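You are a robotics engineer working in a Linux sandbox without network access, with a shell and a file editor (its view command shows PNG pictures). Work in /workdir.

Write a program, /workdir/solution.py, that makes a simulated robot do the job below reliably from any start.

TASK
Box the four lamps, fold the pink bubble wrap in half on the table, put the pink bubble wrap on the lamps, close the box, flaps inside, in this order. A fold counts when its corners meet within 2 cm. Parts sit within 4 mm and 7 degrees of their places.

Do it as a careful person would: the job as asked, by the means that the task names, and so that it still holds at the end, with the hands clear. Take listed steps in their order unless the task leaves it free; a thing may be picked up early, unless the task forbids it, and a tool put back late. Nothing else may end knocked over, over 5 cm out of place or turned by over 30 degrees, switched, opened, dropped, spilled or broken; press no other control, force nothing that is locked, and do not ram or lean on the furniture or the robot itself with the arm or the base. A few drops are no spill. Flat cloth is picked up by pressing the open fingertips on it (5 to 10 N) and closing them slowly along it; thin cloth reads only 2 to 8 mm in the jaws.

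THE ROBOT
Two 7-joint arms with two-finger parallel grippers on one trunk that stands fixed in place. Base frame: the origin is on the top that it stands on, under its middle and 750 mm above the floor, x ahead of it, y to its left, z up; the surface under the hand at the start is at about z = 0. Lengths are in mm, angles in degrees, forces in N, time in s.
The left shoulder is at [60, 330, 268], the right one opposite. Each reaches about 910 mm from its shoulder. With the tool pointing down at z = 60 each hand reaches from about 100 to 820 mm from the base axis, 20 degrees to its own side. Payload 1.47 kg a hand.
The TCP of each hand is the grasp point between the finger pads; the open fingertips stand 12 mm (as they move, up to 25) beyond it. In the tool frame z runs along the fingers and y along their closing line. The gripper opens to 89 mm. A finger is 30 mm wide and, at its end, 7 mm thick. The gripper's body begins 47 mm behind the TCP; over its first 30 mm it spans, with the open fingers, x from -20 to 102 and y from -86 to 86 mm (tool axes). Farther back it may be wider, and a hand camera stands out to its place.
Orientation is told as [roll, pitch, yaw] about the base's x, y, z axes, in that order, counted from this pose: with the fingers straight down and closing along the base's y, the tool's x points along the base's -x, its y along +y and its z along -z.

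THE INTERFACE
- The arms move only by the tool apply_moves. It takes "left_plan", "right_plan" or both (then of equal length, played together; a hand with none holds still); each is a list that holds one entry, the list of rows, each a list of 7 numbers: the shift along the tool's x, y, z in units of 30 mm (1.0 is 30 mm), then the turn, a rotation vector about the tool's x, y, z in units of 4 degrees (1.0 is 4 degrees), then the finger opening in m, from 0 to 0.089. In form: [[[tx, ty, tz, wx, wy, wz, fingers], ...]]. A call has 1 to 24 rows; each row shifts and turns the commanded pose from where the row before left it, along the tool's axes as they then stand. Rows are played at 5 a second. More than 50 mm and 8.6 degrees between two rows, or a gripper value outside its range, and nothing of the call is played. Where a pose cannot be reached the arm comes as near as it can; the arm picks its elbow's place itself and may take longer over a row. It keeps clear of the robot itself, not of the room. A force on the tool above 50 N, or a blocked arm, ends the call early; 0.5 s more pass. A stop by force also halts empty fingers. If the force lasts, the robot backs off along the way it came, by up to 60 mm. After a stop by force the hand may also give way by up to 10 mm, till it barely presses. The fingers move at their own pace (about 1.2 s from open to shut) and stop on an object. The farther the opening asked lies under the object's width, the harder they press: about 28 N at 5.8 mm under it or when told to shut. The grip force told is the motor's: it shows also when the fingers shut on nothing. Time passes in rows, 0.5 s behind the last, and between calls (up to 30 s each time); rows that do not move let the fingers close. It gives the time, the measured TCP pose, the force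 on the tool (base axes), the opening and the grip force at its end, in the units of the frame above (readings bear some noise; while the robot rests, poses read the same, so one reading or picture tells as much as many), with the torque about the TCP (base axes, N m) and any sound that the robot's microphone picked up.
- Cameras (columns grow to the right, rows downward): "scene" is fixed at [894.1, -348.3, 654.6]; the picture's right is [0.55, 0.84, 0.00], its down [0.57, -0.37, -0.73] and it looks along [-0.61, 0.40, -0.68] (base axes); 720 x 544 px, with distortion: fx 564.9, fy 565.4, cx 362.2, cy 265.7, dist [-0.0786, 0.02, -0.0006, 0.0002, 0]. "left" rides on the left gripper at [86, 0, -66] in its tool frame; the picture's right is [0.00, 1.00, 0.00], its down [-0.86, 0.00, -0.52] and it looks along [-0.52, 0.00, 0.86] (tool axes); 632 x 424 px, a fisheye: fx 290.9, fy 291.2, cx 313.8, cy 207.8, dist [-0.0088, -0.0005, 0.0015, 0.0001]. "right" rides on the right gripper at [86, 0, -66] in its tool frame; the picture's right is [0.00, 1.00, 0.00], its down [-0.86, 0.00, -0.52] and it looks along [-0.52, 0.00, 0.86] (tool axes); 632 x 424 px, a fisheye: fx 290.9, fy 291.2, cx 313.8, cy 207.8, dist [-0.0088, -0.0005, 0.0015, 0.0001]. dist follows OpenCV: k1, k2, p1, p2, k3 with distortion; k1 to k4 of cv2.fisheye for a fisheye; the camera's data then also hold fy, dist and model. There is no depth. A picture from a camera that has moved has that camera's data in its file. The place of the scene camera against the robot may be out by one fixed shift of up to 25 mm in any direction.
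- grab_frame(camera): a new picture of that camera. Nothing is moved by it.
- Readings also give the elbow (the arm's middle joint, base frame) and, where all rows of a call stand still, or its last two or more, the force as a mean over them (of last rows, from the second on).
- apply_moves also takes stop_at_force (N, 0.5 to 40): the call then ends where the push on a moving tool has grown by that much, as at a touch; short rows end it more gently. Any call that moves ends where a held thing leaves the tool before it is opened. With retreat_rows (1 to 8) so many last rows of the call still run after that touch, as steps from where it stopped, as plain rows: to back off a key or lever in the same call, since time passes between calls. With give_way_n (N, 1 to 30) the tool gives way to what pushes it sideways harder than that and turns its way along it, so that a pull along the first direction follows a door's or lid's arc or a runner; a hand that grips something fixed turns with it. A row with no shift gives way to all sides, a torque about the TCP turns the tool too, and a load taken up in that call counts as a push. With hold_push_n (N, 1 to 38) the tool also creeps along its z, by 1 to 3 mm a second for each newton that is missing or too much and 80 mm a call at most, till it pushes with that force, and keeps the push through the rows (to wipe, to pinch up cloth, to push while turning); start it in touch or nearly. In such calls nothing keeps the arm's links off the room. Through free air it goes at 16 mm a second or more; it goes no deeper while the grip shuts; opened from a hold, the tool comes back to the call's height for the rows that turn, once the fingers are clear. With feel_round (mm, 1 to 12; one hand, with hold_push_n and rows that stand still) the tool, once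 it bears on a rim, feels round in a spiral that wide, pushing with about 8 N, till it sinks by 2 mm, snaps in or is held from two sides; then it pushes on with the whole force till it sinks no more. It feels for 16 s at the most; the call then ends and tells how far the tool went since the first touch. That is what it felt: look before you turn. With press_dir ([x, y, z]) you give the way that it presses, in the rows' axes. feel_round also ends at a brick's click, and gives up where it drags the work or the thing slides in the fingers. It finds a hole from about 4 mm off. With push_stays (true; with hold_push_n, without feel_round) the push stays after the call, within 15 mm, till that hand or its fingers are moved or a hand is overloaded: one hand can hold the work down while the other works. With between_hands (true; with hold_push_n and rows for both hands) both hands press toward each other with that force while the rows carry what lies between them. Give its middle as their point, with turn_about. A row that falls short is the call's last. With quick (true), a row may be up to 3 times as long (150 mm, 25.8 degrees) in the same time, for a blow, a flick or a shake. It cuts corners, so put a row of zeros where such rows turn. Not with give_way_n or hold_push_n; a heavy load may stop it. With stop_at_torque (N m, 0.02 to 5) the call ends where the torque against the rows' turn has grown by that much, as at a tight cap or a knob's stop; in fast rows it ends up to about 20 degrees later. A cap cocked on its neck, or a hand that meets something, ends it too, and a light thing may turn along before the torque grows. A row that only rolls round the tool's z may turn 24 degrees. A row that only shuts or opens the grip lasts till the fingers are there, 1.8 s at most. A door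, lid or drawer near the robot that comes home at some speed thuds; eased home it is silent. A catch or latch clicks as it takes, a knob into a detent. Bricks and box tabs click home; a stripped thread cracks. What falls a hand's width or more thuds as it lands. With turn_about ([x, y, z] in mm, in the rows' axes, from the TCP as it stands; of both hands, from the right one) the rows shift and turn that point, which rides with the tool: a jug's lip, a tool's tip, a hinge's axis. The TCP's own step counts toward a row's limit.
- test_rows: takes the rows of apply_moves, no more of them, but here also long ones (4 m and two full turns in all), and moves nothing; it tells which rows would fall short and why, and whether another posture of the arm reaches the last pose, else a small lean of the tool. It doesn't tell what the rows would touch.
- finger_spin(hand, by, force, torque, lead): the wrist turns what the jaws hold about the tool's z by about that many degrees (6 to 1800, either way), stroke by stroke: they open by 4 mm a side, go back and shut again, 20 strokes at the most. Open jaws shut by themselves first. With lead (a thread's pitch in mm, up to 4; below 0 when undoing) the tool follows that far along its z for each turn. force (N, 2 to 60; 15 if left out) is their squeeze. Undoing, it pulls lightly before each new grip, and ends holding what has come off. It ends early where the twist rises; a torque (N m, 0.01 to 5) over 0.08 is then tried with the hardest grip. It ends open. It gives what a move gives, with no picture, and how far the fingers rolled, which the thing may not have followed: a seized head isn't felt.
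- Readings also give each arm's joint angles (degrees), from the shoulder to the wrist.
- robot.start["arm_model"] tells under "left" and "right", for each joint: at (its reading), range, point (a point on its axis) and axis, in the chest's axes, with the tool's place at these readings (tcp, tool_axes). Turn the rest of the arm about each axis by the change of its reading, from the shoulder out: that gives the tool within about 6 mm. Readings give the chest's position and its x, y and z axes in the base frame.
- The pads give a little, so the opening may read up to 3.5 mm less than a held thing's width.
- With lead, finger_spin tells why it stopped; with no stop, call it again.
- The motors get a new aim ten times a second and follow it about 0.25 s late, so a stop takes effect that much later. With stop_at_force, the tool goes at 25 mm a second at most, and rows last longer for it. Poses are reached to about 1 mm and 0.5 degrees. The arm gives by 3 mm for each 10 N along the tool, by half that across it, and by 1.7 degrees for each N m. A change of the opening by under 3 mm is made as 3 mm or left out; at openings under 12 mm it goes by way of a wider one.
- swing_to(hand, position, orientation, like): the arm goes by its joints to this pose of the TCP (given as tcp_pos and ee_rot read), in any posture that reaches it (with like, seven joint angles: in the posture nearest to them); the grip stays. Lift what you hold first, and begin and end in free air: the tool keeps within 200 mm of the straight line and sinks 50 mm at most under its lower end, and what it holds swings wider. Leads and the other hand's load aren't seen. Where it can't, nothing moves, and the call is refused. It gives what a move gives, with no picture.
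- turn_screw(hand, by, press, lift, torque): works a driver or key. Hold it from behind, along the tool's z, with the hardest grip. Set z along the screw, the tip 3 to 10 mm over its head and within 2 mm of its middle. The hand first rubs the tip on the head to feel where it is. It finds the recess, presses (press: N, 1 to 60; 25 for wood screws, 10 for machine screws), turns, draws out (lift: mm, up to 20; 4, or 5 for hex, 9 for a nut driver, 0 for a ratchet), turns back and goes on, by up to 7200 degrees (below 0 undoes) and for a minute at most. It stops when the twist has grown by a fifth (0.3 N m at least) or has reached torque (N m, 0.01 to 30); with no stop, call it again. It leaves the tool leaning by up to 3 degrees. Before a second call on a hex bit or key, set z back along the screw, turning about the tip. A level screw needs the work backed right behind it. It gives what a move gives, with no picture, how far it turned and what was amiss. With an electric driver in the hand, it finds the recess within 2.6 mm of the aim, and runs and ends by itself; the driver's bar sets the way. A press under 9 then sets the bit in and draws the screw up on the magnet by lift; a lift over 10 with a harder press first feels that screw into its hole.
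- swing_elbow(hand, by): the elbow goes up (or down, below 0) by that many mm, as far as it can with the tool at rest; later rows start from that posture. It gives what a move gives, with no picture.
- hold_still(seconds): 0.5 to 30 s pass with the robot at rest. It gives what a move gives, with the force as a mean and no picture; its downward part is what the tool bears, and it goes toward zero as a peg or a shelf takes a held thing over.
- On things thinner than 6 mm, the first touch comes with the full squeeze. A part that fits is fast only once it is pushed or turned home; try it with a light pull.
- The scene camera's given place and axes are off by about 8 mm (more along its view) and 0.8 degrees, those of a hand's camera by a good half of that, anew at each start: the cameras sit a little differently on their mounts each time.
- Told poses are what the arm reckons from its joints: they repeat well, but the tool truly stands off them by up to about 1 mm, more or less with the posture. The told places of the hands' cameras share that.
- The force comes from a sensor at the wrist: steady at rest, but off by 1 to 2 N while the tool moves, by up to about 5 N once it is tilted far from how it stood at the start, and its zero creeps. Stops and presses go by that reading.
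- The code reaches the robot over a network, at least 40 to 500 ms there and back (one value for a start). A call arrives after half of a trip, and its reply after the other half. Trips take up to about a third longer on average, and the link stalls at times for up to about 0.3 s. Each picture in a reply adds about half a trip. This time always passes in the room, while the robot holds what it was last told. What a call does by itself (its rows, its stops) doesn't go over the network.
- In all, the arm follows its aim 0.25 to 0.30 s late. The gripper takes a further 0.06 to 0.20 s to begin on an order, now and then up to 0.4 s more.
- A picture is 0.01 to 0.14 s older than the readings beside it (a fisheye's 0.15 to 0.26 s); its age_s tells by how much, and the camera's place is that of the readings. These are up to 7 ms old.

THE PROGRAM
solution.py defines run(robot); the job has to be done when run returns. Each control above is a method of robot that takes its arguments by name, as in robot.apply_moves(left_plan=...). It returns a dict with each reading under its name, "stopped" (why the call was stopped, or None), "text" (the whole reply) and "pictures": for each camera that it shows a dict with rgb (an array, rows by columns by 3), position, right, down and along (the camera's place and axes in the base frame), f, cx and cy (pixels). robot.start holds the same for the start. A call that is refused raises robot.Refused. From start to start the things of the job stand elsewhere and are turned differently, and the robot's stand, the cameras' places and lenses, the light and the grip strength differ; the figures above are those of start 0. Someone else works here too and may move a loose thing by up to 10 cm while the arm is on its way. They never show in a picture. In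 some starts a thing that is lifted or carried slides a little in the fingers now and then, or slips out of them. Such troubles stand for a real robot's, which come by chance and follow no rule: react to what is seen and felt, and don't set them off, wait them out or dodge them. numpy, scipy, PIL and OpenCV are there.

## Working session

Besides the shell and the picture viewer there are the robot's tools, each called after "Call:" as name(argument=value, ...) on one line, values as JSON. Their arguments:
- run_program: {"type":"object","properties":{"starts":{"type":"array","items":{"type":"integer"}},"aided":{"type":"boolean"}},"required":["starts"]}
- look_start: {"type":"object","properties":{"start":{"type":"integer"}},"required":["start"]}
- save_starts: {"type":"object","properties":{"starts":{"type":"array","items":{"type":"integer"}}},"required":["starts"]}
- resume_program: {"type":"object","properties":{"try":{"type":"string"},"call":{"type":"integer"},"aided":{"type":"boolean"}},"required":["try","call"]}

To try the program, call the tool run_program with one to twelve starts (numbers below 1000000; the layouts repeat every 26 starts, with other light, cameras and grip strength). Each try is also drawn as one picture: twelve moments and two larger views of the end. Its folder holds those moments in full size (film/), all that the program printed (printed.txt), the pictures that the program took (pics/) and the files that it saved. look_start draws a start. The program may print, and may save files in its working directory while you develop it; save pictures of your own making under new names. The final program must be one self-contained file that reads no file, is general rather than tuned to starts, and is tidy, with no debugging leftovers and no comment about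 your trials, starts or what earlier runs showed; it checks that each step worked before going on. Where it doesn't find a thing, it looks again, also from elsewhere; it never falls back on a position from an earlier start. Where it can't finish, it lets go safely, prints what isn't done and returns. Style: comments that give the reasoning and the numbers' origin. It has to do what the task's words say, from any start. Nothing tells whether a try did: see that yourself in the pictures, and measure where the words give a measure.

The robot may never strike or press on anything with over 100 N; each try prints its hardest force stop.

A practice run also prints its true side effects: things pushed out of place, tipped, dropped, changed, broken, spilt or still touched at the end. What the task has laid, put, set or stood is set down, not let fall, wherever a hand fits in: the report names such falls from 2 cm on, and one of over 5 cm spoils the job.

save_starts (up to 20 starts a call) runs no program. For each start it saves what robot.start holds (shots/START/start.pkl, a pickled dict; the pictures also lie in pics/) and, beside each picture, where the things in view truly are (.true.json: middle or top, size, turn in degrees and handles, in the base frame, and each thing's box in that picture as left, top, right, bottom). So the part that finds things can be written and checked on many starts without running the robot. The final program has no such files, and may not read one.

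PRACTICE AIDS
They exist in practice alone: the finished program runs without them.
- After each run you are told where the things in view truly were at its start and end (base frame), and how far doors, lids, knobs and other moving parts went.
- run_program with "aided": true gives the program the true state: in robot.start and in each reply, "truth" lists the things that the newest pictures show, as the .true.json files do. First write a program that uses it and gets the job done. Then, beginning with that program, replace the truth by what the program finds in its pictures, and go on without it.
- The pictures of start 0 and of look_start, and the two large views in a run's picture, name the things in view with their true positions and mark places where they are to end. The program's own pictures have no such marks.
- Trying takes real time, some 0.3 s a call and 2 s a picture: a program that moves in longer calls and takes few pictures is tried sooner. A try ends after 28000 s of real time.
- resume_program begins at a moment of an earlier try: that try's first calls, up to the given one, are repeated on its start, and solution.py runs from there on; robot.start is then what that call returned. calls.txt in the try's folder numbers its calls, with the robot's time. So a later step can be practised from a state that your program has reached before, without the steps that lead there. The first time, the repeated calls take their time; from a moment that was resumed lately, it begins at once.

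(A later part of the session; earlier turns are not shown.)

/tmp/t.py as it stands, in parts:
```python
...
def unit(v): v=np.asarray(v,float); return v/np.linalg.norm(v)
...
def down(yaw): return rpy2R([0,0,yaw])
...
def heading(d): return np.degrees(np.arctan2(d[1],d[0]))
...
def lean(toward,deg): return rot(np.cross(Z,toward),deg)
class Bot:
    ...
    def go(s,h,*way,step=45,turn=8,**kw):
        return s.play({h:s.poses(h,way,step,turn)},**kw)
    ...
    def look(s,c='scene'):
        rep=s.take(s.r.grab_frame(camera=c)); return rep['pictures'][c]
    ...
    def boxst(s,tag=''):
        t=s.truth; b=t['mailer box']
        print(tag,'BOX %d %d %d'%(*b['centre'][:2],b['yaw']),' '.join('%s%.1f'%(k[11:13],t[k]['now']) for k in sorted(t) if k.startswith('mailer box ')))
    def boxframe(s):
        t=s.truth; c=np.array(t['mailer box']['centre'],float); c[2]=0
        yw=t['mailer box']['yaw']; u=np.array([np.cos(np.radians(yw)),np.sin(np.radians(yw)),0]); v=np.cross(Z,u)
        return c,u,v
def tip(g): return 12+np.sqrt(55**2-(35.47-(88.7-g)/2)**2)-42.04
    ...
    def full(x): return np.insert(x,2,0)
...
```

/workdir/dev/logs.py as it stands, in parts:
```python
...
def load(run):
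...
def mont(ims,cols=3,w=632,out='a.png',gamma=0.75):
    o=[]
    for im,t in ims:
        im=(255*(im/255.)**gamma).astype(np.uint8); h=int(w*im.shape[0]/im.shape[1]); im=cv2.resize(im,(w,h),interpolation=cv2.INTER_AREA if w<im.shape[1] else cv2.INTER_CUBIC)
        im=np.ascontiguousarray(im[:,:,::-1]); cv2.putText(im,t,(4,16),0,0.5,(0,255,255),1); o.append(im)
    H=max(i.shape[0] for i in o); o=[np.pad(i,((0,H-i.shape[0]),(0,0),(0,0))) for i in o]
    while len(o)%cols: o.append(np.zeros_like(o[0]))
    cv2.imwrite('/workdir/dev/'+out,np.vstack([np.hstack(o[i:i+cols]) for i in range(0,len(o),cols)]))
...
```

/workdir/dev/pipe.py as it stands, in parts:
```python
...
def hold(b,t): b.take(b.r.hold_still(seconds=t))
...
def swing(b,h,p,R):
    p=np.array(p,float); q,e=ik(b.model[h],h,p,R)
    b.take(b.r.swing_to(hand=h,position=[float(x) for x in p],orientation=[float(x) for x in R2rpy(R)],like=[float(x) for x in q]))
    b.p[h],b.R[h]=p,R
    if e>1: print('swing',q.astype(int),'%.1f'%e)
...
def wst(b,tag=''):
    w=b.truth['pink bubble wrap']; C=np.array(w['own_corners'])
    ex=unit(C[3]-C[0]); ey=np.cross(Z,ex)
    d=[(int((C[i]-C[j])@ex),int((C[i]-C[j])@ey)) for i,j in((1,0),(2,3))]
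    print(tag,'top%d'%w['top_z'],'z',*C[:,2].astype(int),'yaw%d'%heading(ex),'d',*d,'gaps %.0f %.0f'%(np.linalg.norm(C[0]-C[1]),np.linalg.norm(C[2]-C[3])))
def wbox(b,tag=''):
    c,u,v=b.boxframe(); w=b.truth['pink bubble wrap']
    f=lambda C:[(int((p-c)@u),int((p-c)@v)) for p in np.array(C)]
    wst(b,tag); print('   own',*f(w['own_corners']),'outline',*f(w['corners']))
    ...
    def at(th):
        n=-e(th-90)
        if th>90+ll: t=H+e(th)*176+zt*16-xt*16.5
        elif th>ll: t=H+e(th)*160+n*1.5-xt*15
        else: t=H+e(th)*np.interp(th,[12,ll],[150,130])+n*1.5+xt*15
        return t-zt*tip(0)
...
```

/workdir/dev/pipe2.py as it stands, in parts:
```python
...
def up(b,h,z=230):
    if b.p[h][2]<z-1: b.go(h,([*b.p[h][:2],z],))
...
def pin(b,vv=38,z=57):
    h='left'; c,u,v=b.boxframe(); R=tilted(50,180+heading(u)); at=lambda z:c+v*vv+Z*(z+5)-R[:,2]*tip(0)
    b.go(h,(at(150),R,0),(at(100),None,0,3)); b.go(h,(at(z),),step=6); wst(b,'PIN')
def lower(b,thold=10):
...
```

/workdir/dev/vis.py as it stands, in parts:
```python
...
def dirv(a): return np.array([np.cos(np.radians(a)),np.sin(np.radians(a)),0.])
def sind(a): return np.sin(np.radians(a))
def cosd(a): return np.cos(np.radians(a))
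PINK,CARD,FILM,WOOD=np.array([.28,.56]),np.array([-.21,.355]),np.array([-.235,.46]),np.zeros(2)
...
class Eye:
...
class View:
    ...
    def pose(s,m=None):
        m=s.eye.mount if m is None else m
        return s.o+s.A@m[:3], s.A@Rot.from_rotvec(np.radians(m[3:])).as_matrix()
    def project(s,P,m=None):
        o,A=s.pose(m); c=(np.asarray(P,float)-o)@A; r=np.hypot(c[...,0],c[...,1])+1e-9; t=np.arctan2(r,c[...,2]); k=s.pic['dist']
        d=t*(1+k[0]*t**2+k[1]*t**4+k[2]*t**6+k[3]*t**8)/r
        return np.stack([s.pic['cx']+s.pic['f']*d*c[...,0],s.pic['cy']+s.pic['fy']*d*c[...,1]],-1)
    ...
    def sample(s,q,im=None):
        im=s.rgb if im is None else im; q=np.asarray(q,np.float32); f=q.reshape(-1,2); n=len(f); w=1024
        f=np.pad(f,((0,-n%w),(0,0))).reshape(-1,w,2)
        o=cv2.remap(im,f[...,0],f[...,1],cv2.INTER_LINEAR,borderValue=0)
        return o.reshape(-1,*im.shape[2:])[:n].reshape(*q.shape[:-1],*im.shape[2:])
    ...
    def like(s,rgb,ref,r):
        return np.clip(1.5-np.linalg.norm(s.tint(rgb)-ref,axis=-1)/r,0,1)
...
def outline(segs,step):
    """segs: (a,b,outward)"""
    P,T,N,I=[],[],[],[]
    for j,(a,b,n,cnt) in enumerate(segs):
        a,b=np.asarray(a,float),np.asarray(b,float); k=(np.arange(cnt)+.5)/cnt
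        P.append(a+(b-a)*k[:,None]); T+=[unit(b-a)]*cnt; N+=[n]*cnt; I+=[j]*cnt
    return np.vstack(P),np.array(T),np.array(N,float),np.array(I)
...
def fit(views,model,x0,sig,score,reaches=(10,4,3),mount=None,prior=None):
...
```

View /workdir/dev/a.png

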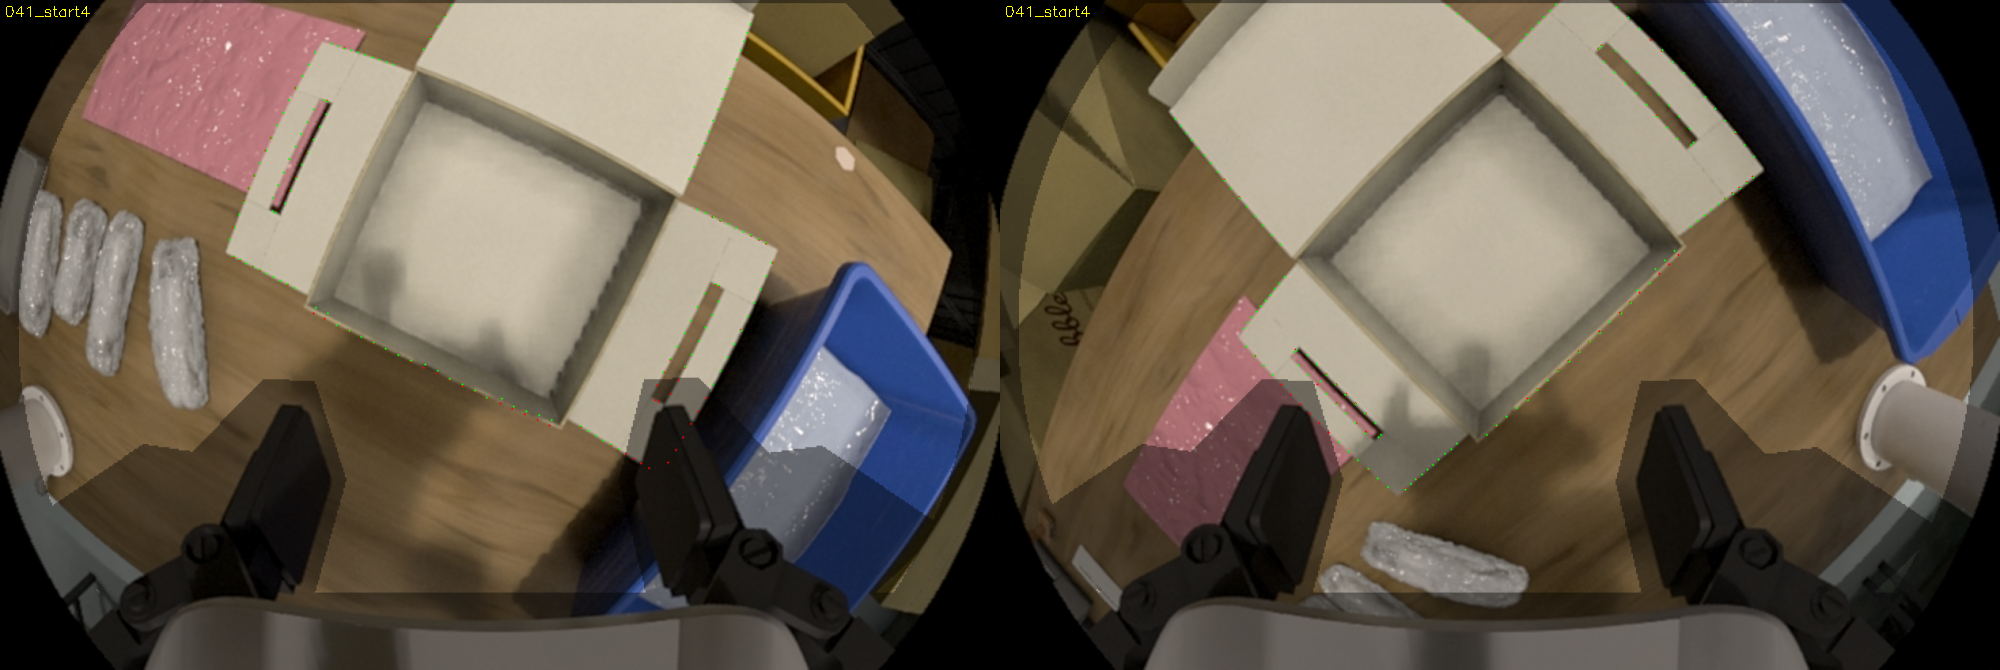

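```bash
cd /workdir/dev; cat >> vis.py <<'E'
def box_edges(x):
    c=np.array([x[0],x[1],0]); u,v=dirv(x[2]),dirv(x[2]+90); S=[]
    H=c+v*91+Z*62; e=-v*cosd(x[3])+Z*sind(x[3])
    for sg in(-1,1): S.append((H+u*sg*99.7+e*8,H+u*sg*99.7+e*170,u*sg,16))
    for sg,a in((-1,x[4]),(1,x[5])):
        o=c+u*sg*100+Z*58; e=-u*sg*cosd(a)+Z*sind(a); at=lambda vv,r:o+v*vv+e*r
        S+=[(at(-82,8),at(-82,72),-v,10),(at(87.2,12),at(87.2,72),v,10),(at(-77,76),at(82,76),e,16),(at(-35,42.8),at(42,42.8),e,8),(at(-35,53.9),at(42,53.9),-e,8)]
    S.append((c-v*91-u*95+Z*60,c-v*91+u*95+Z*60,-v,20))
    return outline(S,0)
def grid(lo,hi,res,z):
    X,Y=np.meshgrid(np.arange(lo[0],hi[0],res),np.arange(lo[1],hi[1],res),indexing='ij'); return np.stack([X,Y,np.full(X.shape,z)],-1)
def chart(v,G,score):
    q=v.project(G); return ((2*score(v.sample(q,cv2.GaussianBlur(v.rgb,(0,0),.8)))-1)*(v.sample(q,v.free)>0)).astype(np.float32)
def match(M,res,shape,reach,yaws):
    r=np.arange(-int(reach/res),int(reach/res)+1)*res; X,Y=np.meshgrid(r,r,indexing='ij'); best=np.full(M.shape,-9.); arg=np.zeros(M.shape)
    for a in yaws:
        K=shape(X*cosd(a)+Y*sind(a),-X*sind(a)+Y*cosd(a)).astype(np.float32); K=np.where(K>0,K/K[K>0].sum(),K/-K[K<0].sum())/2
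        S=cv2.filter2D(M,-1,K,borderType=cv2.BORDER_CONSTANT); arg[S>best]=a; best=np.maximum(best,S)
    return best,arg
def box_shape(u,v,pad=0):
    part=lambda p:((abs(u)<100+p)&(v>-91-p)&(v<270+p))|((u>-176-p)&(u<167+p)&(v>-82-p)&(v<87+p))
    return part(0)*1.-((abs(u)<95)&(abs(v)<86))-(part(25)&~part(0))
def find_box(v):
    G=grid((50,-600),(800,500),5,60); M=chart(v,G,lambda S:v.like(S,CARD,.15))
    S,A=match(M,5,box_shape,320,np.arange(0,360,4)); k=np.unravel_index(S.argmax(),S.shape)
    return S[k],np.array([*G[k][:2],(A[k]+180)%360-180,182,180,152])
def find_wrap(v):
    G=grid((50,-600),(800,600),5,3); M=chart(v,G,lambda S:v.like(S,PINK,.25))
    part=lambda u,v,p:(abs(u)<82.5+p)&(abs(v)<155+p)
    S,A=match(M,5,lambda u,v:2.*part(u,v,0)-part(u,v,20),200,np.arange(-90,90,3)); k=np.unravel_index(S.argmax(),S.shape)
    return S[k],np.array([*G[k][:2],A[k],164.7,309.7])
def lamp_edges(x,o,z=21):
    c=np.array([x[0],x[1],z]); u,v=dirv(x[2]),dirv(x[2]+90); a,b=x[3]/2,x[4]/2; S=[]
    for sg in(-1,1):
        for d,t,half,span,rad,cnt in((v*sg,u,b,a-18,RS,16),(u*sg,v,a,b*.55,RE,7)):
            ray=c+d*half-o; n=unit(np.cross(t,ray)); n=n*np.sign(n@d)
            p=c+d*(half-rad)+Z*(21-rad)*np.tanh(8*n[2])+n*rad
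            S.append((p-t*span,p+t*span,n,cnt))
    return outline(S,0)
RS,RE=15,15
E
cat > t3.py <<'E'
from vis import *
import vis,logs,pickle,time
np.set_printoptions(precision=1,suppress=True,linewidth=200)
M=pickle.load(open('mounts.pkl','rb'))
for run in ('041_start2','041_start4','041_start6','041_start20','041_start27','041_start38'):
    L=logs.load(run)
    for e in L:
        if e['tag'] not in('survey','wall','atF','four','two'): continue
        h=e['cam']; eye=Eye(); eye.mount,eye.wood=M[run,h]; v=View(eye,e['pic'],e['p'],e['R'],e['g']); T=e['truth']; b=T['mailer box']
        t=time.time(); s,x=find_box(v); xt=np.array([*b['centre'][:2],b['yaw'],T['mailer box lid']['now'],T['mailer box left flap']['now'],T['mailer box right flap']['now']])
        y,r,obs=fit([v],box_edges,x,[20,20,5,4,4,4],lambda v,S:v.like(S,CARD,.17),reaches=(12,4,3))
        print(run,e['tag'],h[0],'%.2f'%s,(x-xt)[:3],y-xt,len(r),(abs(r)<1).sum(),'%.1fs'%(time.time()-t))
E
python3 t3.py
```

```text
041_start2 survey l 0.75 [-2.  2. -1.] [-0.2 -0.5 -0.1 -0.1 -1.1 -2.5] 149 142 0.2s
041_start2 survey r 0.55 [-2. -3. -1.] [ 0.9 -1.1 -0.3  0.8  0.4  0. ] 120 102 0.2s
041_start2 wall r 0.56 [ 3.  2. -1.] [ 1.3 -1.2 -0.4  0.2  0.3  0.2] 77 70 0.2s
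041_start2 two r 0.49 [ 66. -85. 110.] [ 58.5 -85.3 108.3   1.4  -0.5  -0.2] 19 5 0.2s
041_start2 four r 0.49 [ 66. -82. 110.] [ 60.  -78.8 109.    0.6   0.1  -0.4] 23 8 0.2s
041_start2 wall r 0.57 [ 6. -7.  2.] [ 1.1 -1.3 -0.4 -0.   0.2 -0.1] 91 84 0.2s
041_start2 atF r 0.58 [4. 0. 0.] [ 0.8 -0.9 -0.4  0.  -0.4  0.9] 124 111 0.2s
041_start4 survey l 0.57 [ 8. -4.  2.] [ 4.3 -3.6  0.9 -0.4 -0.5 -1.9] 84 81 0.2s
041_start4 survey r 0.67 [ 3. -4.  2.] [ 0.2 -0.5  0.2  0.1  0.2 -0.4] 129 112 0.2s
041_start4 wall r 0.52 [8. 1. 2.] [-0.2 -0.8  0.2 -0.1 -0.3 -0.5] 66 60 0.2s
041_start4 two l 0.53 [ 5. -9.  2.] [ 1.  -0.9 -0.1  0.1 -0.2 -0.9] 113 104 0.2s
041_start4 four l 0.52 [  5. -12.   3.] [ 0.7 -1.3  0.7  0.3  0.2 -0.9] 115 102 0.2s
041_start4 wall r 0.53 [ 5. -7.  3.] [-1.   0.4  0.2 -0.1 -0.2 -0.5] 83 76 0.2s
041_start4 atF r 0.57 [4. 0. 0.] [-1.1 -1.  -0.3  0.3  0.5  0.9] 112 112 0.2s
041_start6 survey l 0.59 [ 3.  5. -1.] [ 0.3  0.2  0.1 -0.5  0.1 -4.9] 124 120 0.2s
041_start6 survey r 0.69 [  8. -10.   3.] [ 0.   0.2  0.  -0.4 -0.5  0.1] 132 125 0.2s
041_start6 wall r 0.56 [ 3.  5. -1.] [ 0.4  0.8  0.   0.1 -0.1 -1.1] 78 77 0.2s
041_start6 two l 0.54 [ 2. -6.  2.] [-0.1  0.1  0.4  0.5 -0.2 -0.6] 108 100 0.2s
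041_start6 four r 0.51 [ 5. -3.  2.] [ 0.1 -0.5  0.7  0.1  0.3 -0.1] 130 121 0.2s
041_start6 wall r 0.57 [ 5. -3.  2.] [ 0.4  0.8  0.6 -0.1 -0.4 -0.6] 91 81 0.2s
041_start6 atF r 0.56 [4. 0. 0.] [-0.1  0.1  0.3  0.2  0.1  0.5] 114 113 0.2s
041_start20 survey l 0.50 [17.  0.  0.] [ 0.6  1.5  0.7 -1.7  0.5 -2.8] 83 80 0.2s
041_start20 survey r 0.74 [7. 0. 0.] [ 0.6 -0.2  0.3 -0.  -0.5 -0.5] 119 111 0.2s
041_start20 wall r 0.56 [2. 0. 0.] [ 0.2 -0.2  0.3 -0.  -0.6 -1.2] 72 72 0.2s
041_start20 two l 0.52 [ 3. -9.  3.] [ 0.8  1.  -0.4  0.1  0.  -0.5] 115 104 0.2s
041_start27 survey l 0.67 [ 1. -2.  0.] [ 1.   0.7  0.1 -0.4 -0.6 -0.2] 130 130 0.2s
041_start27 survey r 0.69 [1. 3. 0.] [-0.7  0.5 -1.   0.   0.2 -0.1] 128 128 0.2s
041_start27 wall r 0.42 [6. 3. 0.] [ 1.7 -0.1 -0.9  0.6 -0.3  0.9] 45 44 0.2s
041_start27 two r 0.46 [ 61. -87. 110.] [ 65.4 -82.  112.3  -1.9   0.6  -0.2] 20 9 0.2s
041_start27 four r 0.45 [ 56. -89. 106.] [ 56.  -76.8 109.4  -3.2   2.6  -0.3] 24 8 0.2s
041_start27 wall r 0.54 [ 6. -9.  2.] [ 0.4 -1.1 -0.9  0.6  0.7 -0.1] 80 76 0.2s
041_start27 atF r 0.62 [5. 0. 0.] [ 0.6 -0.  -0.8  0.1 -0.1  0.7] 120 114 0.2s
041_start38 survey l 0.77 [ -6. -14.  -4.] [ 1.2 -0.  -0.2 -0.6 -2.5 -0.2] 111 106 0.2s
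041_start38 survey r 0.74 [-1.  1.  0.] [-1.2 -0.3 -0.4 -0.2 -0.8 -0.8] 146 140 0.2s
041_start38 wall r 0.50 [-1.  1.  0.] [-0.7  0.  -0.4 -0.3 -0.6 -0.9] 66 57 0.2s
041_start38 two r 0.46 [ 61. -82. 110.] [ 62.5 -82.  111.8   0.3   0.7  -0.3] 18 9 0.2s
041_start38 four r 0.47 [ 55. -96. 106.] [ 43.1 -96.2 104.4  -0.7  -0.7  -0.4] 27 7 0.2s
041_start38 wall r 0.54 [ 5. -6.  2.] [-0.8  0.3 -0.2  0.3 -0.1 -0.8] 84 77 0.2s
041_start38 atF r 0.62 [-1.  0.  0.] [-1.  -0.2  0.1  0.2 -0.5  0.7] 125 116 0.2s
```

```bash
cd /workdir/dev; cat > t4.py <<'E'
from vis import *
import vis,logs,pickle,time
np.set_printoptions(precision=1,suppress=True,linewidth=200)
M=pickle.load(open('mounts.pkl','rb'))
rows={}; ims=[]
for run in ('041_start2','041_start4','041_start6','041_start20','041_start27','041_start38'):
    L=logs.load(run)
    for e in L:
        if not(e['tag']=='lamps' or e['tag'].startswith('prelamp')): continue
        h=e['cam']; eye=Eye(); eye.mount,eye.wood=M[run,h]; v=View(eye,e['pic'],e['p'],e['R'],e['g']); T=e['truth']
        im=cv2.resize(v.rgb,None,fx=2,fy=2,interpolation=cv2.INTER_CUBIC).clip(0,255).astype(np.uint8)
        for n in (['lamp158','lamp171','lamp134','lamp170'] if e['tag']=='lamps' else [e['tag'][3:]]):
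            t=T[n]; xt=np.array([*t['centre'][:2],t['yaw']+90,t['size'][1],t['size'][0]])
            mod=lambda x:lamp_edges(x,v.pose()[0])
            y,r,obs=fit([v],mod,xt,[20,20,10,20,10],lambda v,S:v.like(S,FILM,.2),reaches=(8,5,5))
            d=y-xt; d[:2]=d[:2]@dirv(xt[2])[:2],d[:2]@dirv(xt[2]+90)[:2]
            flip=np.sign((v.pose()[0]-t['centre'])@dirv(xt[2]))
            rows.setdefault((e['tag'][:3],n),[]).append('%s%s%s'%(h[0],'+' if flip>0 else '-',d))
            for p in v.project(mod(y)[0]): cv2.circle(im,tuple((p*2+.5).astype(int)),1,(255,0,0),-1)
            for p in obs[0][1][obs[0][0]]: cv2.circle(im,tuple((p*2+.5).astype(int)),1,(0,255,0),-1)
        if e['tag']!='lamps' and run in('041_start4','041_start27'): ims.append((im[:640,440:820],n))
for k in sorted(rows): print(k,*rows[k],sep='\n   ')
logs.mont(ims,4,400)
E
python3 t4.py
```

```text
('lam', 'lamp134')
   l+[ 1.1 -0.1  2.6 -8.7 -8. ]
   l-[ 0.6 -1.7  3.  -9.6 -8.1]
   l+[ 1.6 -0.8  1.7 -9.2 -7.7]
   l+[ 2.1  1.9  1.3 -9.1 -7.3]
   l-[-1.7 -0.3  2.8 -8.9 -8. ]
   l-[-2.5 -0.6  2.2 -8.7 -7.6]
('lam', 'lamp158')
   l-[ -0.2   1.5  -0.5 -10.8  -6.4]
   l+[  2.6  -0.6   0.2 -11.   -6.8]
   l+[  0.3   1.4  -0.3 -11.6  -6.5]
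   l+[  0.7   3.2  -0.4 -10.8  -6. ]
   l+[  2.9   1.4   0.5 -10.6  -6.1]
   l+[  1.3   1.    0.3 -11.5  -6.5]
('lam', 'lamp170')
   l-[-0.4 -0.3 -0.8 -9.6 -9.2]
   l+[ 1.  -2.5  0.6 -9.6 -9.7]
   l-[  0.5  -0.8  -0.4 -10.   -8.9]
   l+[ 1.6  0.8 -0.9 -9.3 -8.9]
   l+[-0.2 -0.2  0.3 -8.9 -9. ]
   l-[-2.2 -1.7 -0.  -9.9 -9.3]
('lam', 'lamp171')
   l+[  3.2   0.5   0.5 -10.2  -6.7]
   l+[  2.2  -0.8   1.5 -11.1  -7. ]
   l-[  0.7   0.3   0.1 -10.6  -6.4]
   l+[  0.6   1.2   0.2 -10.6  -6.5]
   l+[  0.7   0.4   0.8 -10.7  -6.6]
   l-[ -0.8   0.2   0.9 -10.7  -6.7]
('pre', 'lamp134')
   r+[  4.7  -0.7   2.4 -13.1  -6.3]
   l+[  4.8  -1.3   2.7 -13.3  -6.6]
   r+[  3.6   0.1   2.7 -13.3  -6.5]
   l+[  3.1   1.9   1.9 -13.   -6.5]
   r+[  4.4   0.2   1.8 -12.9  -6.3]
   r+[  3.8   0.2   2.  -12.4  -6.2]
('pre', 'lamp158')
   r+[  5.3  -1.5  -1.7 -15.8  -7.5]
   r+[  3.7  -0.9  -1.1 -14.7  -7.5]
   r+[  3.9  -0.3  -1.  -15.1  -7.4]
   r+[  4.4  -1.5  -0.8 -13.3  -7.4]
   r+[  5.1  -0.6  -1.5 -15.3  -7.2]
   r+[  4.4  -0.3  -1.8 -14.3  -7.2]
('pre', 'lamp170')
   r+[  6.5  -0.6  -1.6 -15.3  -5.9]
   l+[-1.1 -0.6 -0.3 -0.6 -6.8]
   l+[  6.1   1.8  -1.  -14.8  -6.3]
   l+[  5.2   1.8  -1.2 -14.7  -5.9]
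   r+[  5.3   0.6  -1.5 -15.2  -5.8]
   r+[  5.1  -0.   -0.9 -14.6  -5.9]
('pre', 'lamp171')
   r+[  6.3  -1.   -0.2 -13.2  -6.8]
   r+[  4.2  -0.9   0.9 -14.1  -6.7]
   r+[  4.8  -0.1   0.3 -13.5  -6.7]
   r+[  5.2  -1.4   0.4 -13.8  -6.5]
   r+[  5.   -0.4  -0.2 -13.3  -6.5]
   r+[  5.3  -0.5   0.4 -13.1  -6.5]
```

View /workdir/dev/a.png

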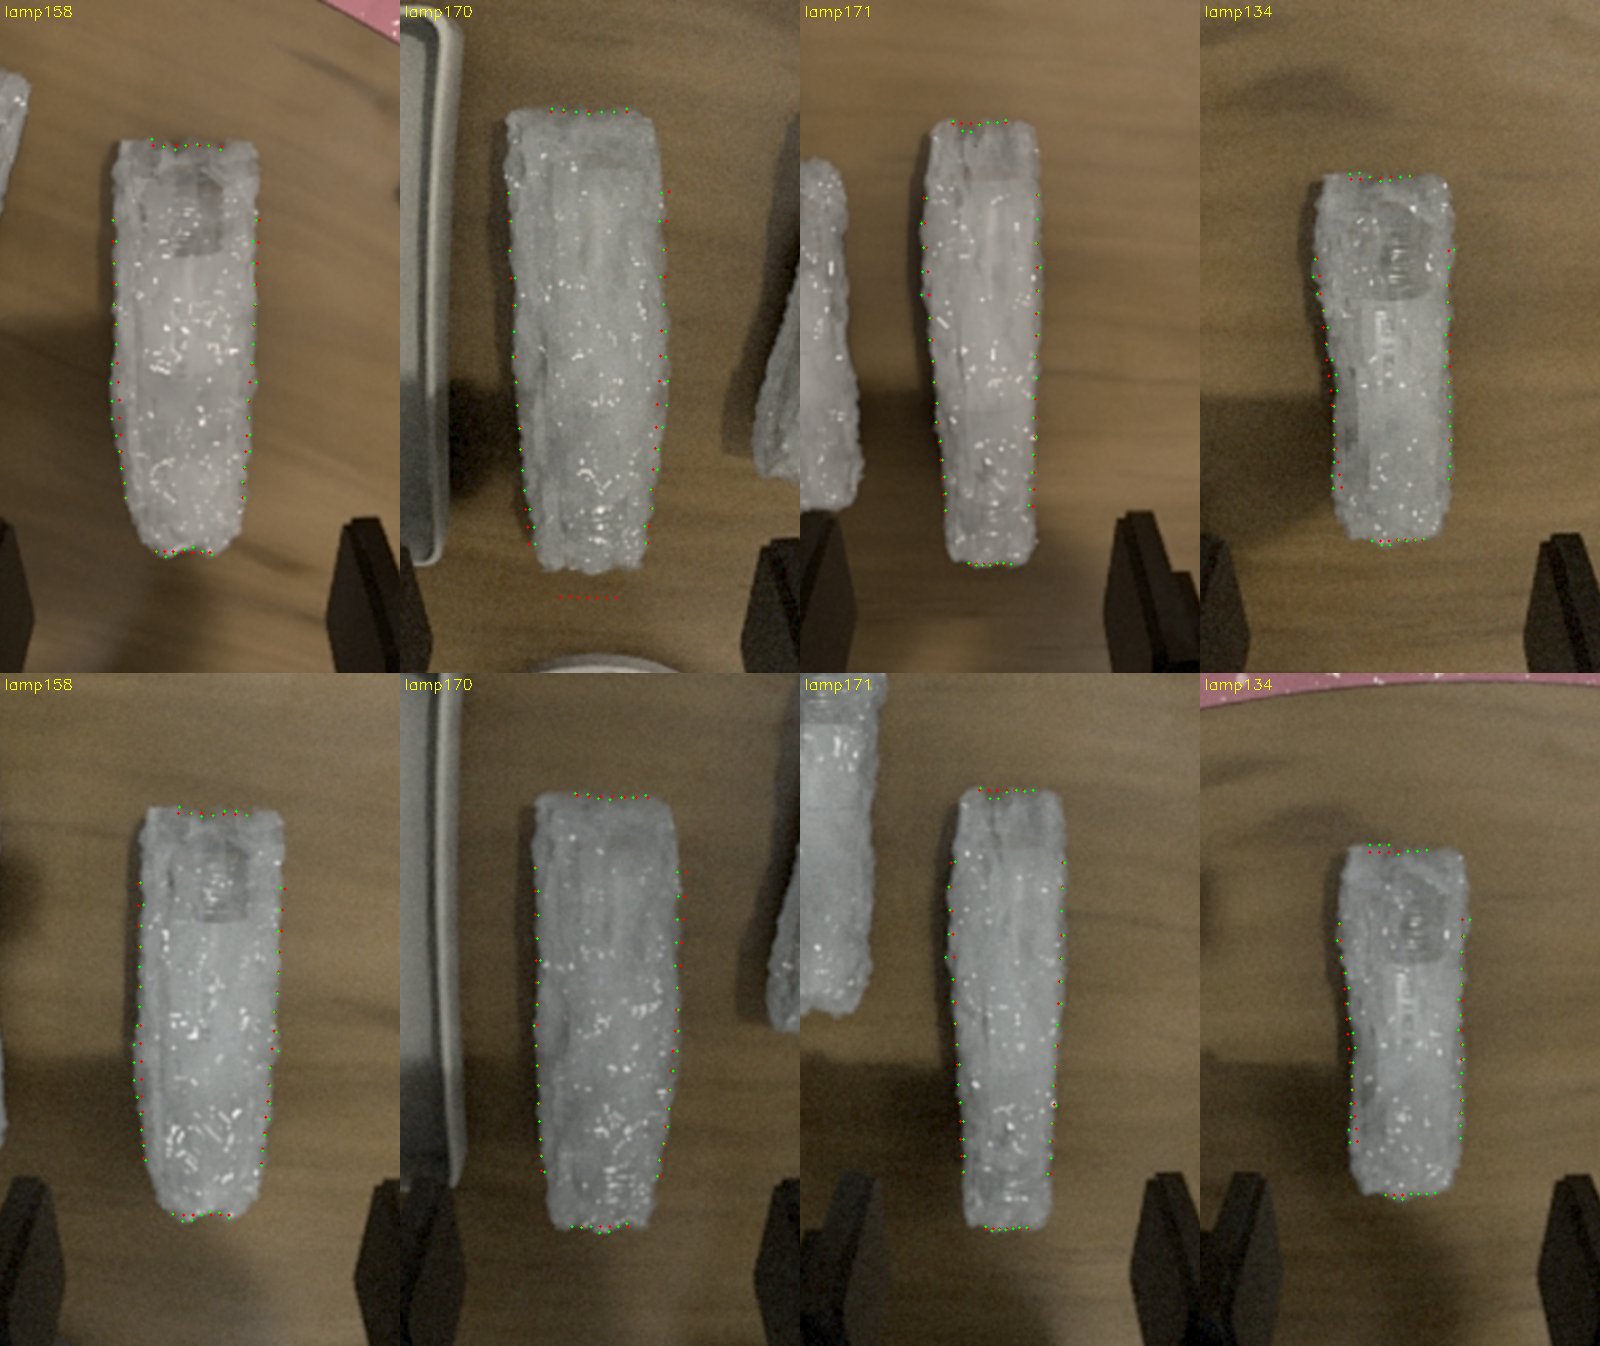

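```bash
cd /workdir/dev; cat > t5.py <<'E'
from vis import *
import vis,logs,pickle,time
np.set_printoptions(precision=1,suppress=True,linewidth=200)
M=pickle.load(open('mounts.pkl','rb'))
def lamp_edges(x,o,z=20):
    c=np.array([x[0],x[1],z]); u,v=dirv(x[2]),dirv(x[2]+90); a,b=x[3]/2,x[4]/2; S=[]
    for sg in(-1,1):
        n=unit(np.cross(u,c+v*sg*b-o)); n=n*np.sign(n@v*sg)
        p=c+(v*b*b*(n@v)+Z*HB**2*n[2])/np.hypot(b*(n@v),HB*n[2]); S.append((p-u*(a-18),p+u*(a-18),n,16))
        p=c+u*sg*a+Z*(ZE-z); S.append((p-v*b*.55,p+v*b*.55,u*sg,7))
    return outline(S,0)
D=[]
for run in ('041_start2','041_start4','041_start6','041_start20','041_start27','041_start38'):
    L=logs.load(run)
    for e in L:
        if not(e['tag'] in('lamps',) or e['tag'].startswith('prelamp')): continue
        h=e['cam']; eye=Eye(); eye.mount,eye.wood=M[run,h]; D.append((e,View(eye,e['pic'],e['p'],e['R'],e['g'])))
for HB,ZE in((18,22),(16,26),(17,29)):
    rows={}
    for e,v in D:
        T=e['truth']
        for n in (['lamp158','lamp171','lamp134','lamp170'] if e['tag']=='lamps' else [e['tag'][3:]]):
            t=T[n]; xt=np.array([*t['centre'][:2],t['yaw']+90,t['size'][1],t['size'][0]])
            mod=lambda x:lamp_edges(x,v.pose()[0])
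            y,r,obs=fit([v],mod,xt-[0,0,0,8,6],[20,20,10,20,10],lambda v,S:v.like(S,FILM,.2),reaches=(8,5,5))
            d=y-xt; d[:2]=d[:2]@dirv(xt[2])[:2],d[:2]@dirv(xt[2]+90)[:2]
            rows.setdefault((e['tag'][:3],n),[]).append(d)
    print(HB,ZE)
    for k in sorted(rows): print('  ',k,np.mean(rows[k],0),np.std(rows[k],0))
E
python3 t5.py
```

```text
18 22
   ('lam', 'lamp134') [ 0.   0.1  2.2 -7.2 -6.7] [1.2 1.1 0.6 0.4 0.3]
   ('lam', 'lamp158') [ 1.   0.6 -0.1 -8.7 -3.4] [0.7 1.1 0.4 1.1 0.5]
   ('lam', 'lamp170') [-0.  -0.1 -0.2 -7.3 -5.4] [1.2 1.1 0.5 0.3 0.3]
   ('lam', 'lamp171') [ 0.7  0.1  0.7 -8.2 -6.3] [1.1 0.6 0.4 0.3 0.2]
   ('pre', 'lamp134') [-0.1 -0.   2.3 -3.1 -5.5] [0.6 1.  0.4 0.4 0.1]
   ('pre', 'lamp158') [-0.9 -0.7 -0.8 -4.1 -6.2] [0.8 0.5 0.4 0.8 0.1]
   ('pre', 'lamp170') [ 0.6  0.8 -1.2 -4.4 -5.1] [0.5 1.2 0.4 0.4 0.3]
   ('pre', 'lamp171') [ 0.1 -0.6  0.1 -3.3 -5.7] [0.5 0.4 0.3 0.7 0.2]
16 26
   ('lam', 'lamp134') [ 0.1  0.1  2.3 -8.5 -6.6] [1.5 1.1 0.6 0.4 0.3]
   ('lam', 'lamp158') [ 1.1  0.6 -0.1 -9.8 -3.1] [1.  1.1 0.4 0.8 0.5]
   ('lam', 'lamp170') [ 0.   0.  -0.2 -8.8 -5.1] [1.2 1.1 0.5 0.3 0.3]
   ('lam', 'lamp171') [ 0.9  0.1  0.6 -9.8 -6.3] [1.1 0.6 0.5 0.3 0.2]
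   ('pre', 'lamp134') [ 2.  -0.   1.9 -6.  -5.3] [0.6 1.  0.4 0.5 0.1]
   ('pre', 'lamp158') [ 1.4 -0.9 -1.2 -7.9 -6. ] [0.9 0.5 0.4 0.3 0.1]
   ('pre', 'lamp170') [ 2.5  0.6 -0.9 -8.1 -5.1] [0.5 1.2 0.4 0.2 0.1]
   ('pre', 'lamp171') [ 2.  -0.7  0.1 -7.  -5.9] [0.5 0.4 0.4 0.5 0.2]
17 29
   ('lam', 'lamp134') [ 0.3  0.1  2.3 -9.4 -6.7] [1.7 1.1 0.6 0.3 0.3]
   ('lam', 'lamp158') [  1.3   0.6  -0.1 -10.8  -3.2] [1.2 1.1 0.4 0.9 0.5]
   ('lam', 'lamp170') [ 0.  -0.  -0.3 -9.9 -5.2] [1.2 1.1 0.5 0.4 0.3]
   ('lam', 'lamp171') [  1.    0.1   0.7 -11.   -6.4] [1.2 0.6 0.5 0.3 0.2]
   ('pre', 'lamp134') [ 3.5 -0.   2.1 -8.2 -5.4] [0.6 1.  0.4 0.4 0.1]
   ('pre', 'lamp158') [  3.   -1.   -1.3 -10.7  -6.2] [0.9 0.5 0.3 0.3 0.1]
   ('pre', 'lamp170') [  4.    0.5  -1.  -10.9  -4.8] [0.5 1.2 0.4 0.2 0.2]
   ('pre', 'lamp171') [ 3.4 -0.6  0.3 -9.7 -5.7] [0.6 0.4 0.4 0.5 0.2]
```

```bash
cd /workdir/dev; python3 logs.py 041_start4,041_start27 foldtop,foldfront,prenose,hang,inbox,flaps 3 632; grep -hE "TABLE|INBOX|PIN|FLAPS|HELD|END" /workdir/runs/041_start{4,27,2,6,20}/printed.txt
```

```text
TABLE top45 z 2 8 12 2 yaw3 d (-9, -18) (-8, -18) gaps 21 23
INBOX top86 z 45 47 46 40 yaw-4 d (12, -7) (11, 17) gaps 15 22
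PIN top74 z 45 56 51 43 yaw-4 d (16, -15) (14, 10) gaps 25 19
FLAPS top69 z 45 52 48 42 yaw-5 d (16, -16) (14, 11) gaps 24 20
HELD top55 z 45 48 46 41 yaw-5 d (16, -15) (13, 12) gaps 23 19
END top57 z 46 48 46 41 yaw-6 d (16, -16) (14, 12) gaps 24 20
TABLE top45 z 2 2 5 2 yaw0 d (-8, -12) (-8, -6) gaps 15 11
INBOX top85 z 39 43 47 42 yaw3 d (-13, -1) (-12, 5) gaps 14 15
PIN top77 z 40 53 53 41 yaw3 d (-14, -6) (-15, -2) gaps 20 19
FLAPS top73 z 43 46 48 40 yaw-3 d (1, -12) (-1, 16) gaps 13 19
HELD top56 z 43 47 46 40 yaw-3 d (0, -10) (-4, 16) gaps 11 18
END top58 z 43 47 46 40 yaw-4 d (-1, -11) (-3, 17) gaps 12 19
TABLE top45 z 2 2 5 2 yaw-1 d (-9, -12) (-9, -5) gaps 16 12
INBOX top85 z 40 44 47 42 yaw2 d (-14, 0) (-15, 3) gaps 16 17
PIN top77 z 42 53 51 43 yaw2 d (-18, -3) (-19, -3) gaps 21 21
FLAPS top73 z 43 46 48 41 yaw-1 d (0, -10) (-1, 15) gaps 11 17
HELD top57 z 43 47 48 41 yaw-1 d (0, -11) (-3, 15) gaps 12 18
END top57 z 43 47 48 41 yaw-2 d (0, -12) (-2, 17) gaps 13 19
TABLE top44 z 2 2 7 2 yaw-1 d (-1, -12) (-1, -2) gaps 12 6
INBOX top86 z 45 50 49 42 yaw-5 d (2, 1) (1, 22) gaps 6 23
PIN top77 z 45 51 51 44 yaw-5 d (1, -5) (0, 11) gaps 9 13
    pin(b); flap(b,1,True); flap(b,-1,False); wst(b,'FLAPS')
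```

View /workdir/dev/a.png

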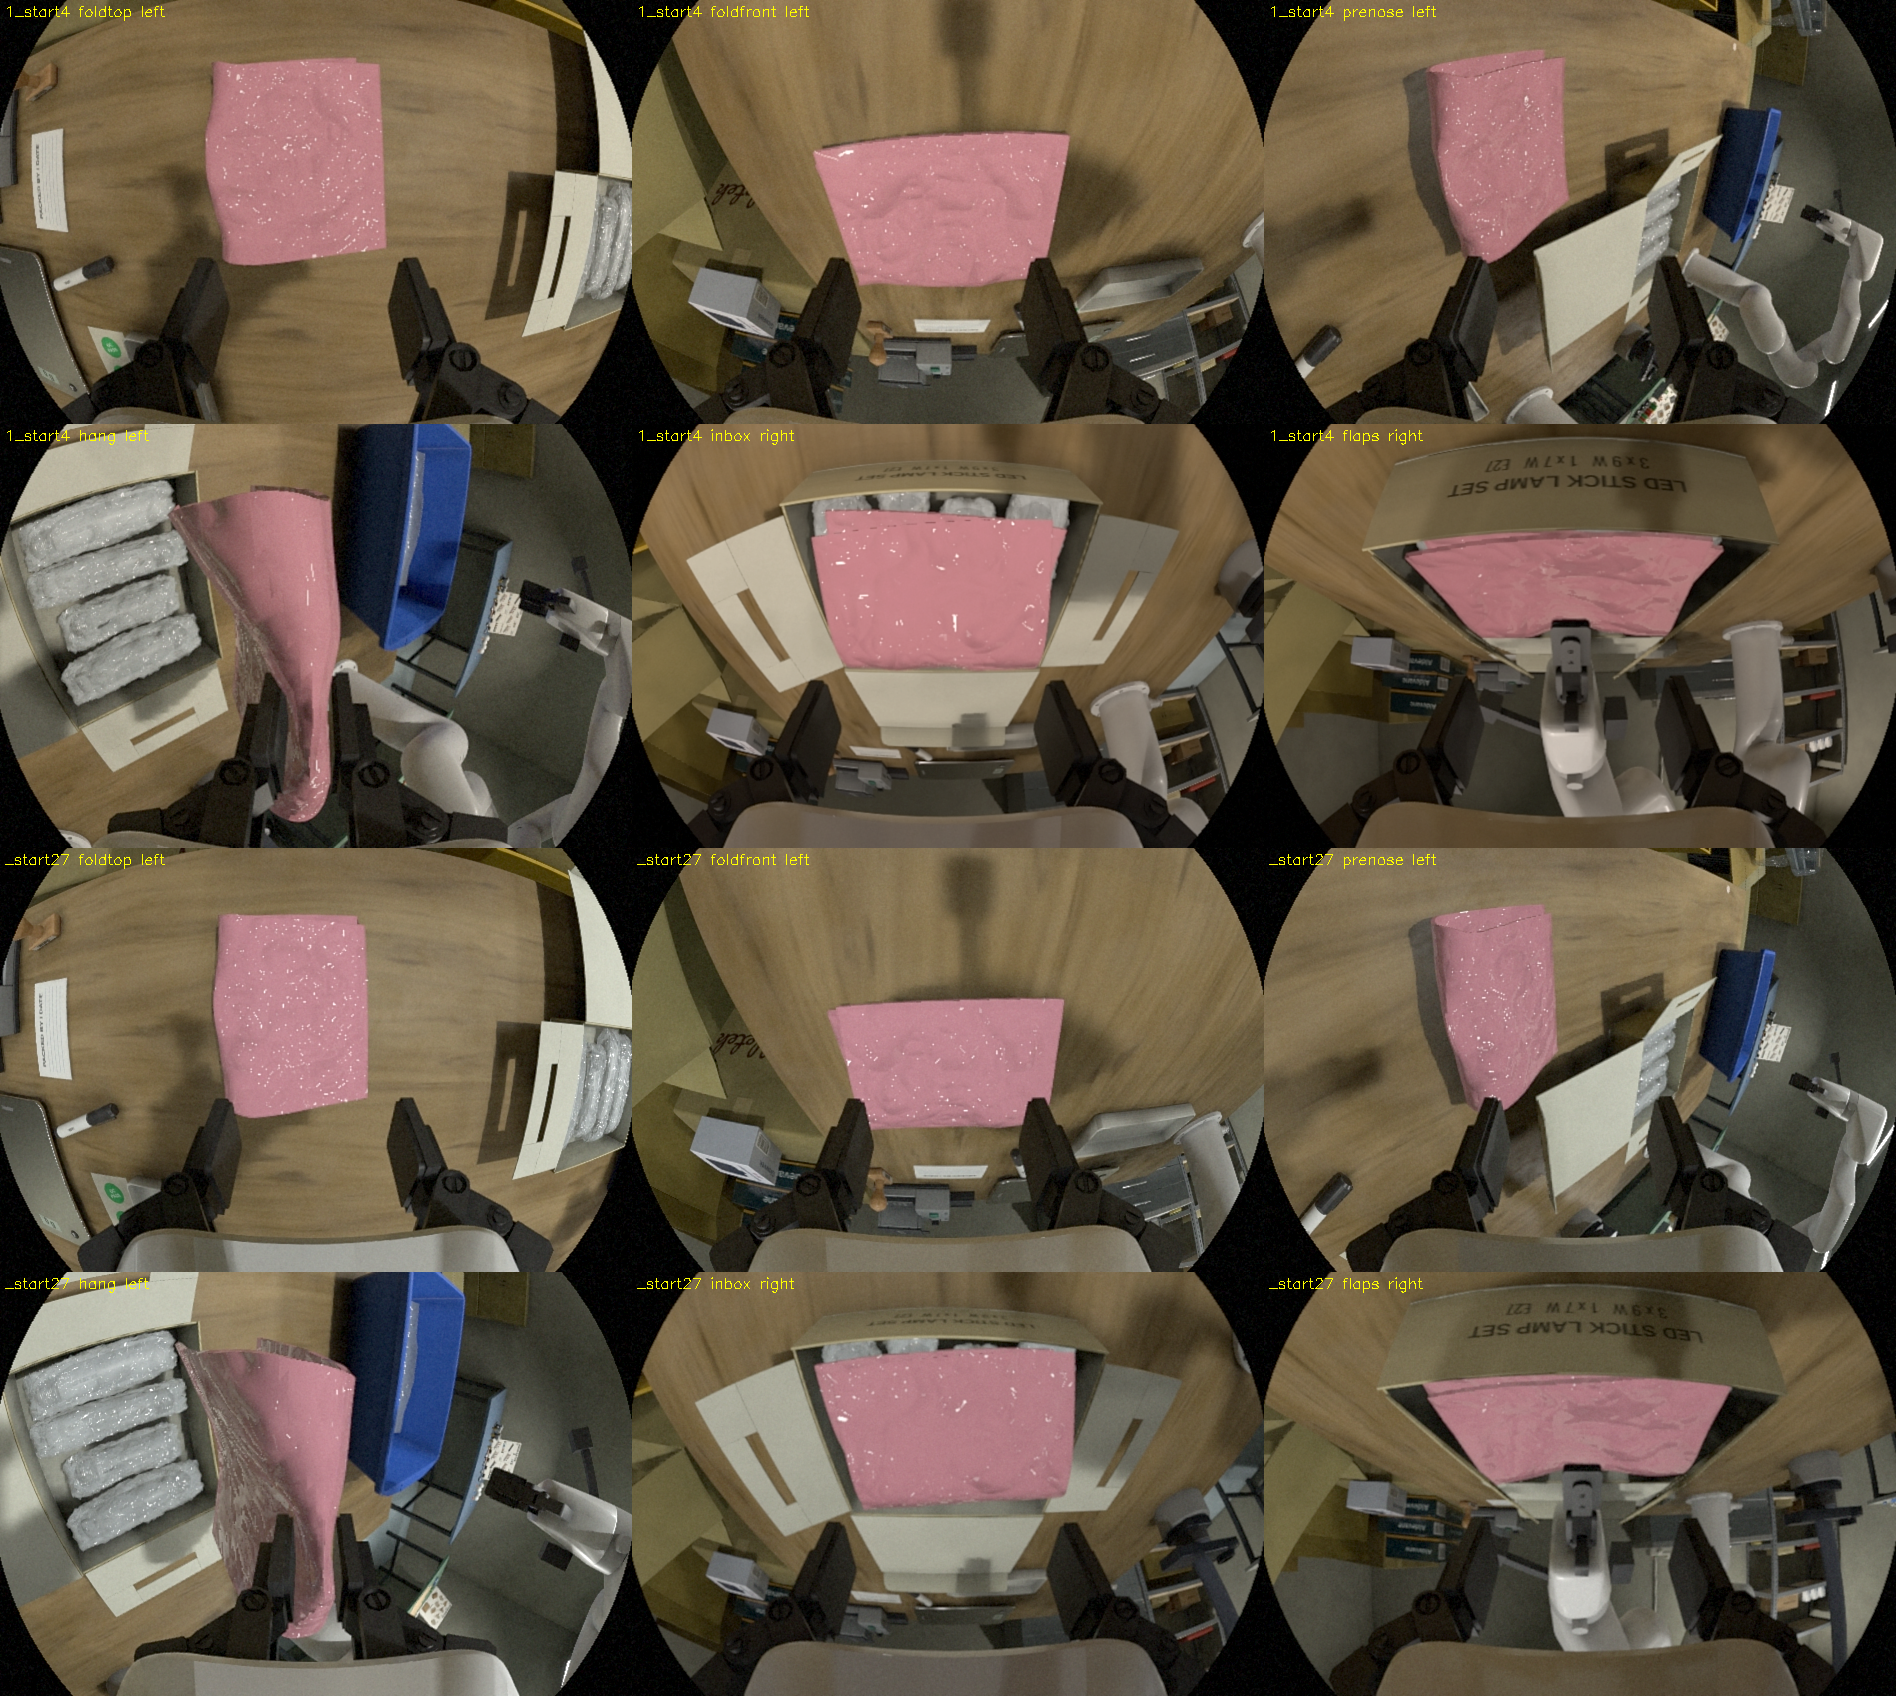

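```bash
cd /workdir; grep -n "grab_frame" runs/041_start27/calls.txt | tail -8; grep -n "grab_frame" runs/041_start2/calls.txt | tail -8 | head -2; cat dev/mk.sh; cat > dev/x1.py <<'E'
def snap(b,h,tag): b.look(h)
def flap(b,sg,first,t=3,deep=(55,-58,85),end=(50,-58,71)):
    h='right'; c,u,v=b.boxframe()
    R=lean(-v,40)@down(heading(v))
    at=lambda uu,vv,z: c+u*sg*uu+v*vv+Z*z-R[:,2]*tip(0)
    if first: up(b,h); swing(b,h,at(150,-125,190),R)
    b.go(h,(at(150,-125,170),R,0),(at(150,-125,22),))
    b.go(h,*[(at(*w),) for w in ((150,-72,22),(148,-72,50),(140,-70,78),(122,-66,98),(100,-60,108),(72,-58,102))],step=14); wst(b,' half'); 
    b.go(h,(at(*deep),),step=14); wst(b,' deep')
    b.go(h,(at(*end),),step=5); hold(b,t); wst(b,' down'); b.boxst()
    b.go(h,(at(55,-58,90),),(at(70,-60,130),),(at(70,-90,170),),step=20); wst(b,' free')
def run(robot):
    b=Bot(robot); b.look('scene'); b.look('right'); wbox(b,'start'); c,u,v=b.boxframe()
    b.go('right',(b.p['right']-v*60+Z*30,))
    flap(b,-1,True); flap(b,1,False); wbox(b,'FLAPS')
    pin(b,100,150); lower(b); wbox(b,'lid12')
E
cd dev; ./mk.sh pipe.py pipe2.py x1.py
```

```text
161:161 273.3 s grab_frame
168:168 287.7 s grab_frame
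185:185 328.8 s grab_frame
194:194 348.2 s grab_frame
198:198 353.3 s grab_frame
202:202 388.6 s grab_frame
212:212 433.2 s grab_frame
215:215 437.3 s grab_frame
161:161 287.6 s grab_frame
168:168 303.3 s grab_frame
#!/bin/bash
cd /workdir/dev; cat lib.py "$@" > ../solution.py; python3 -m py_compile ../solution.py
```

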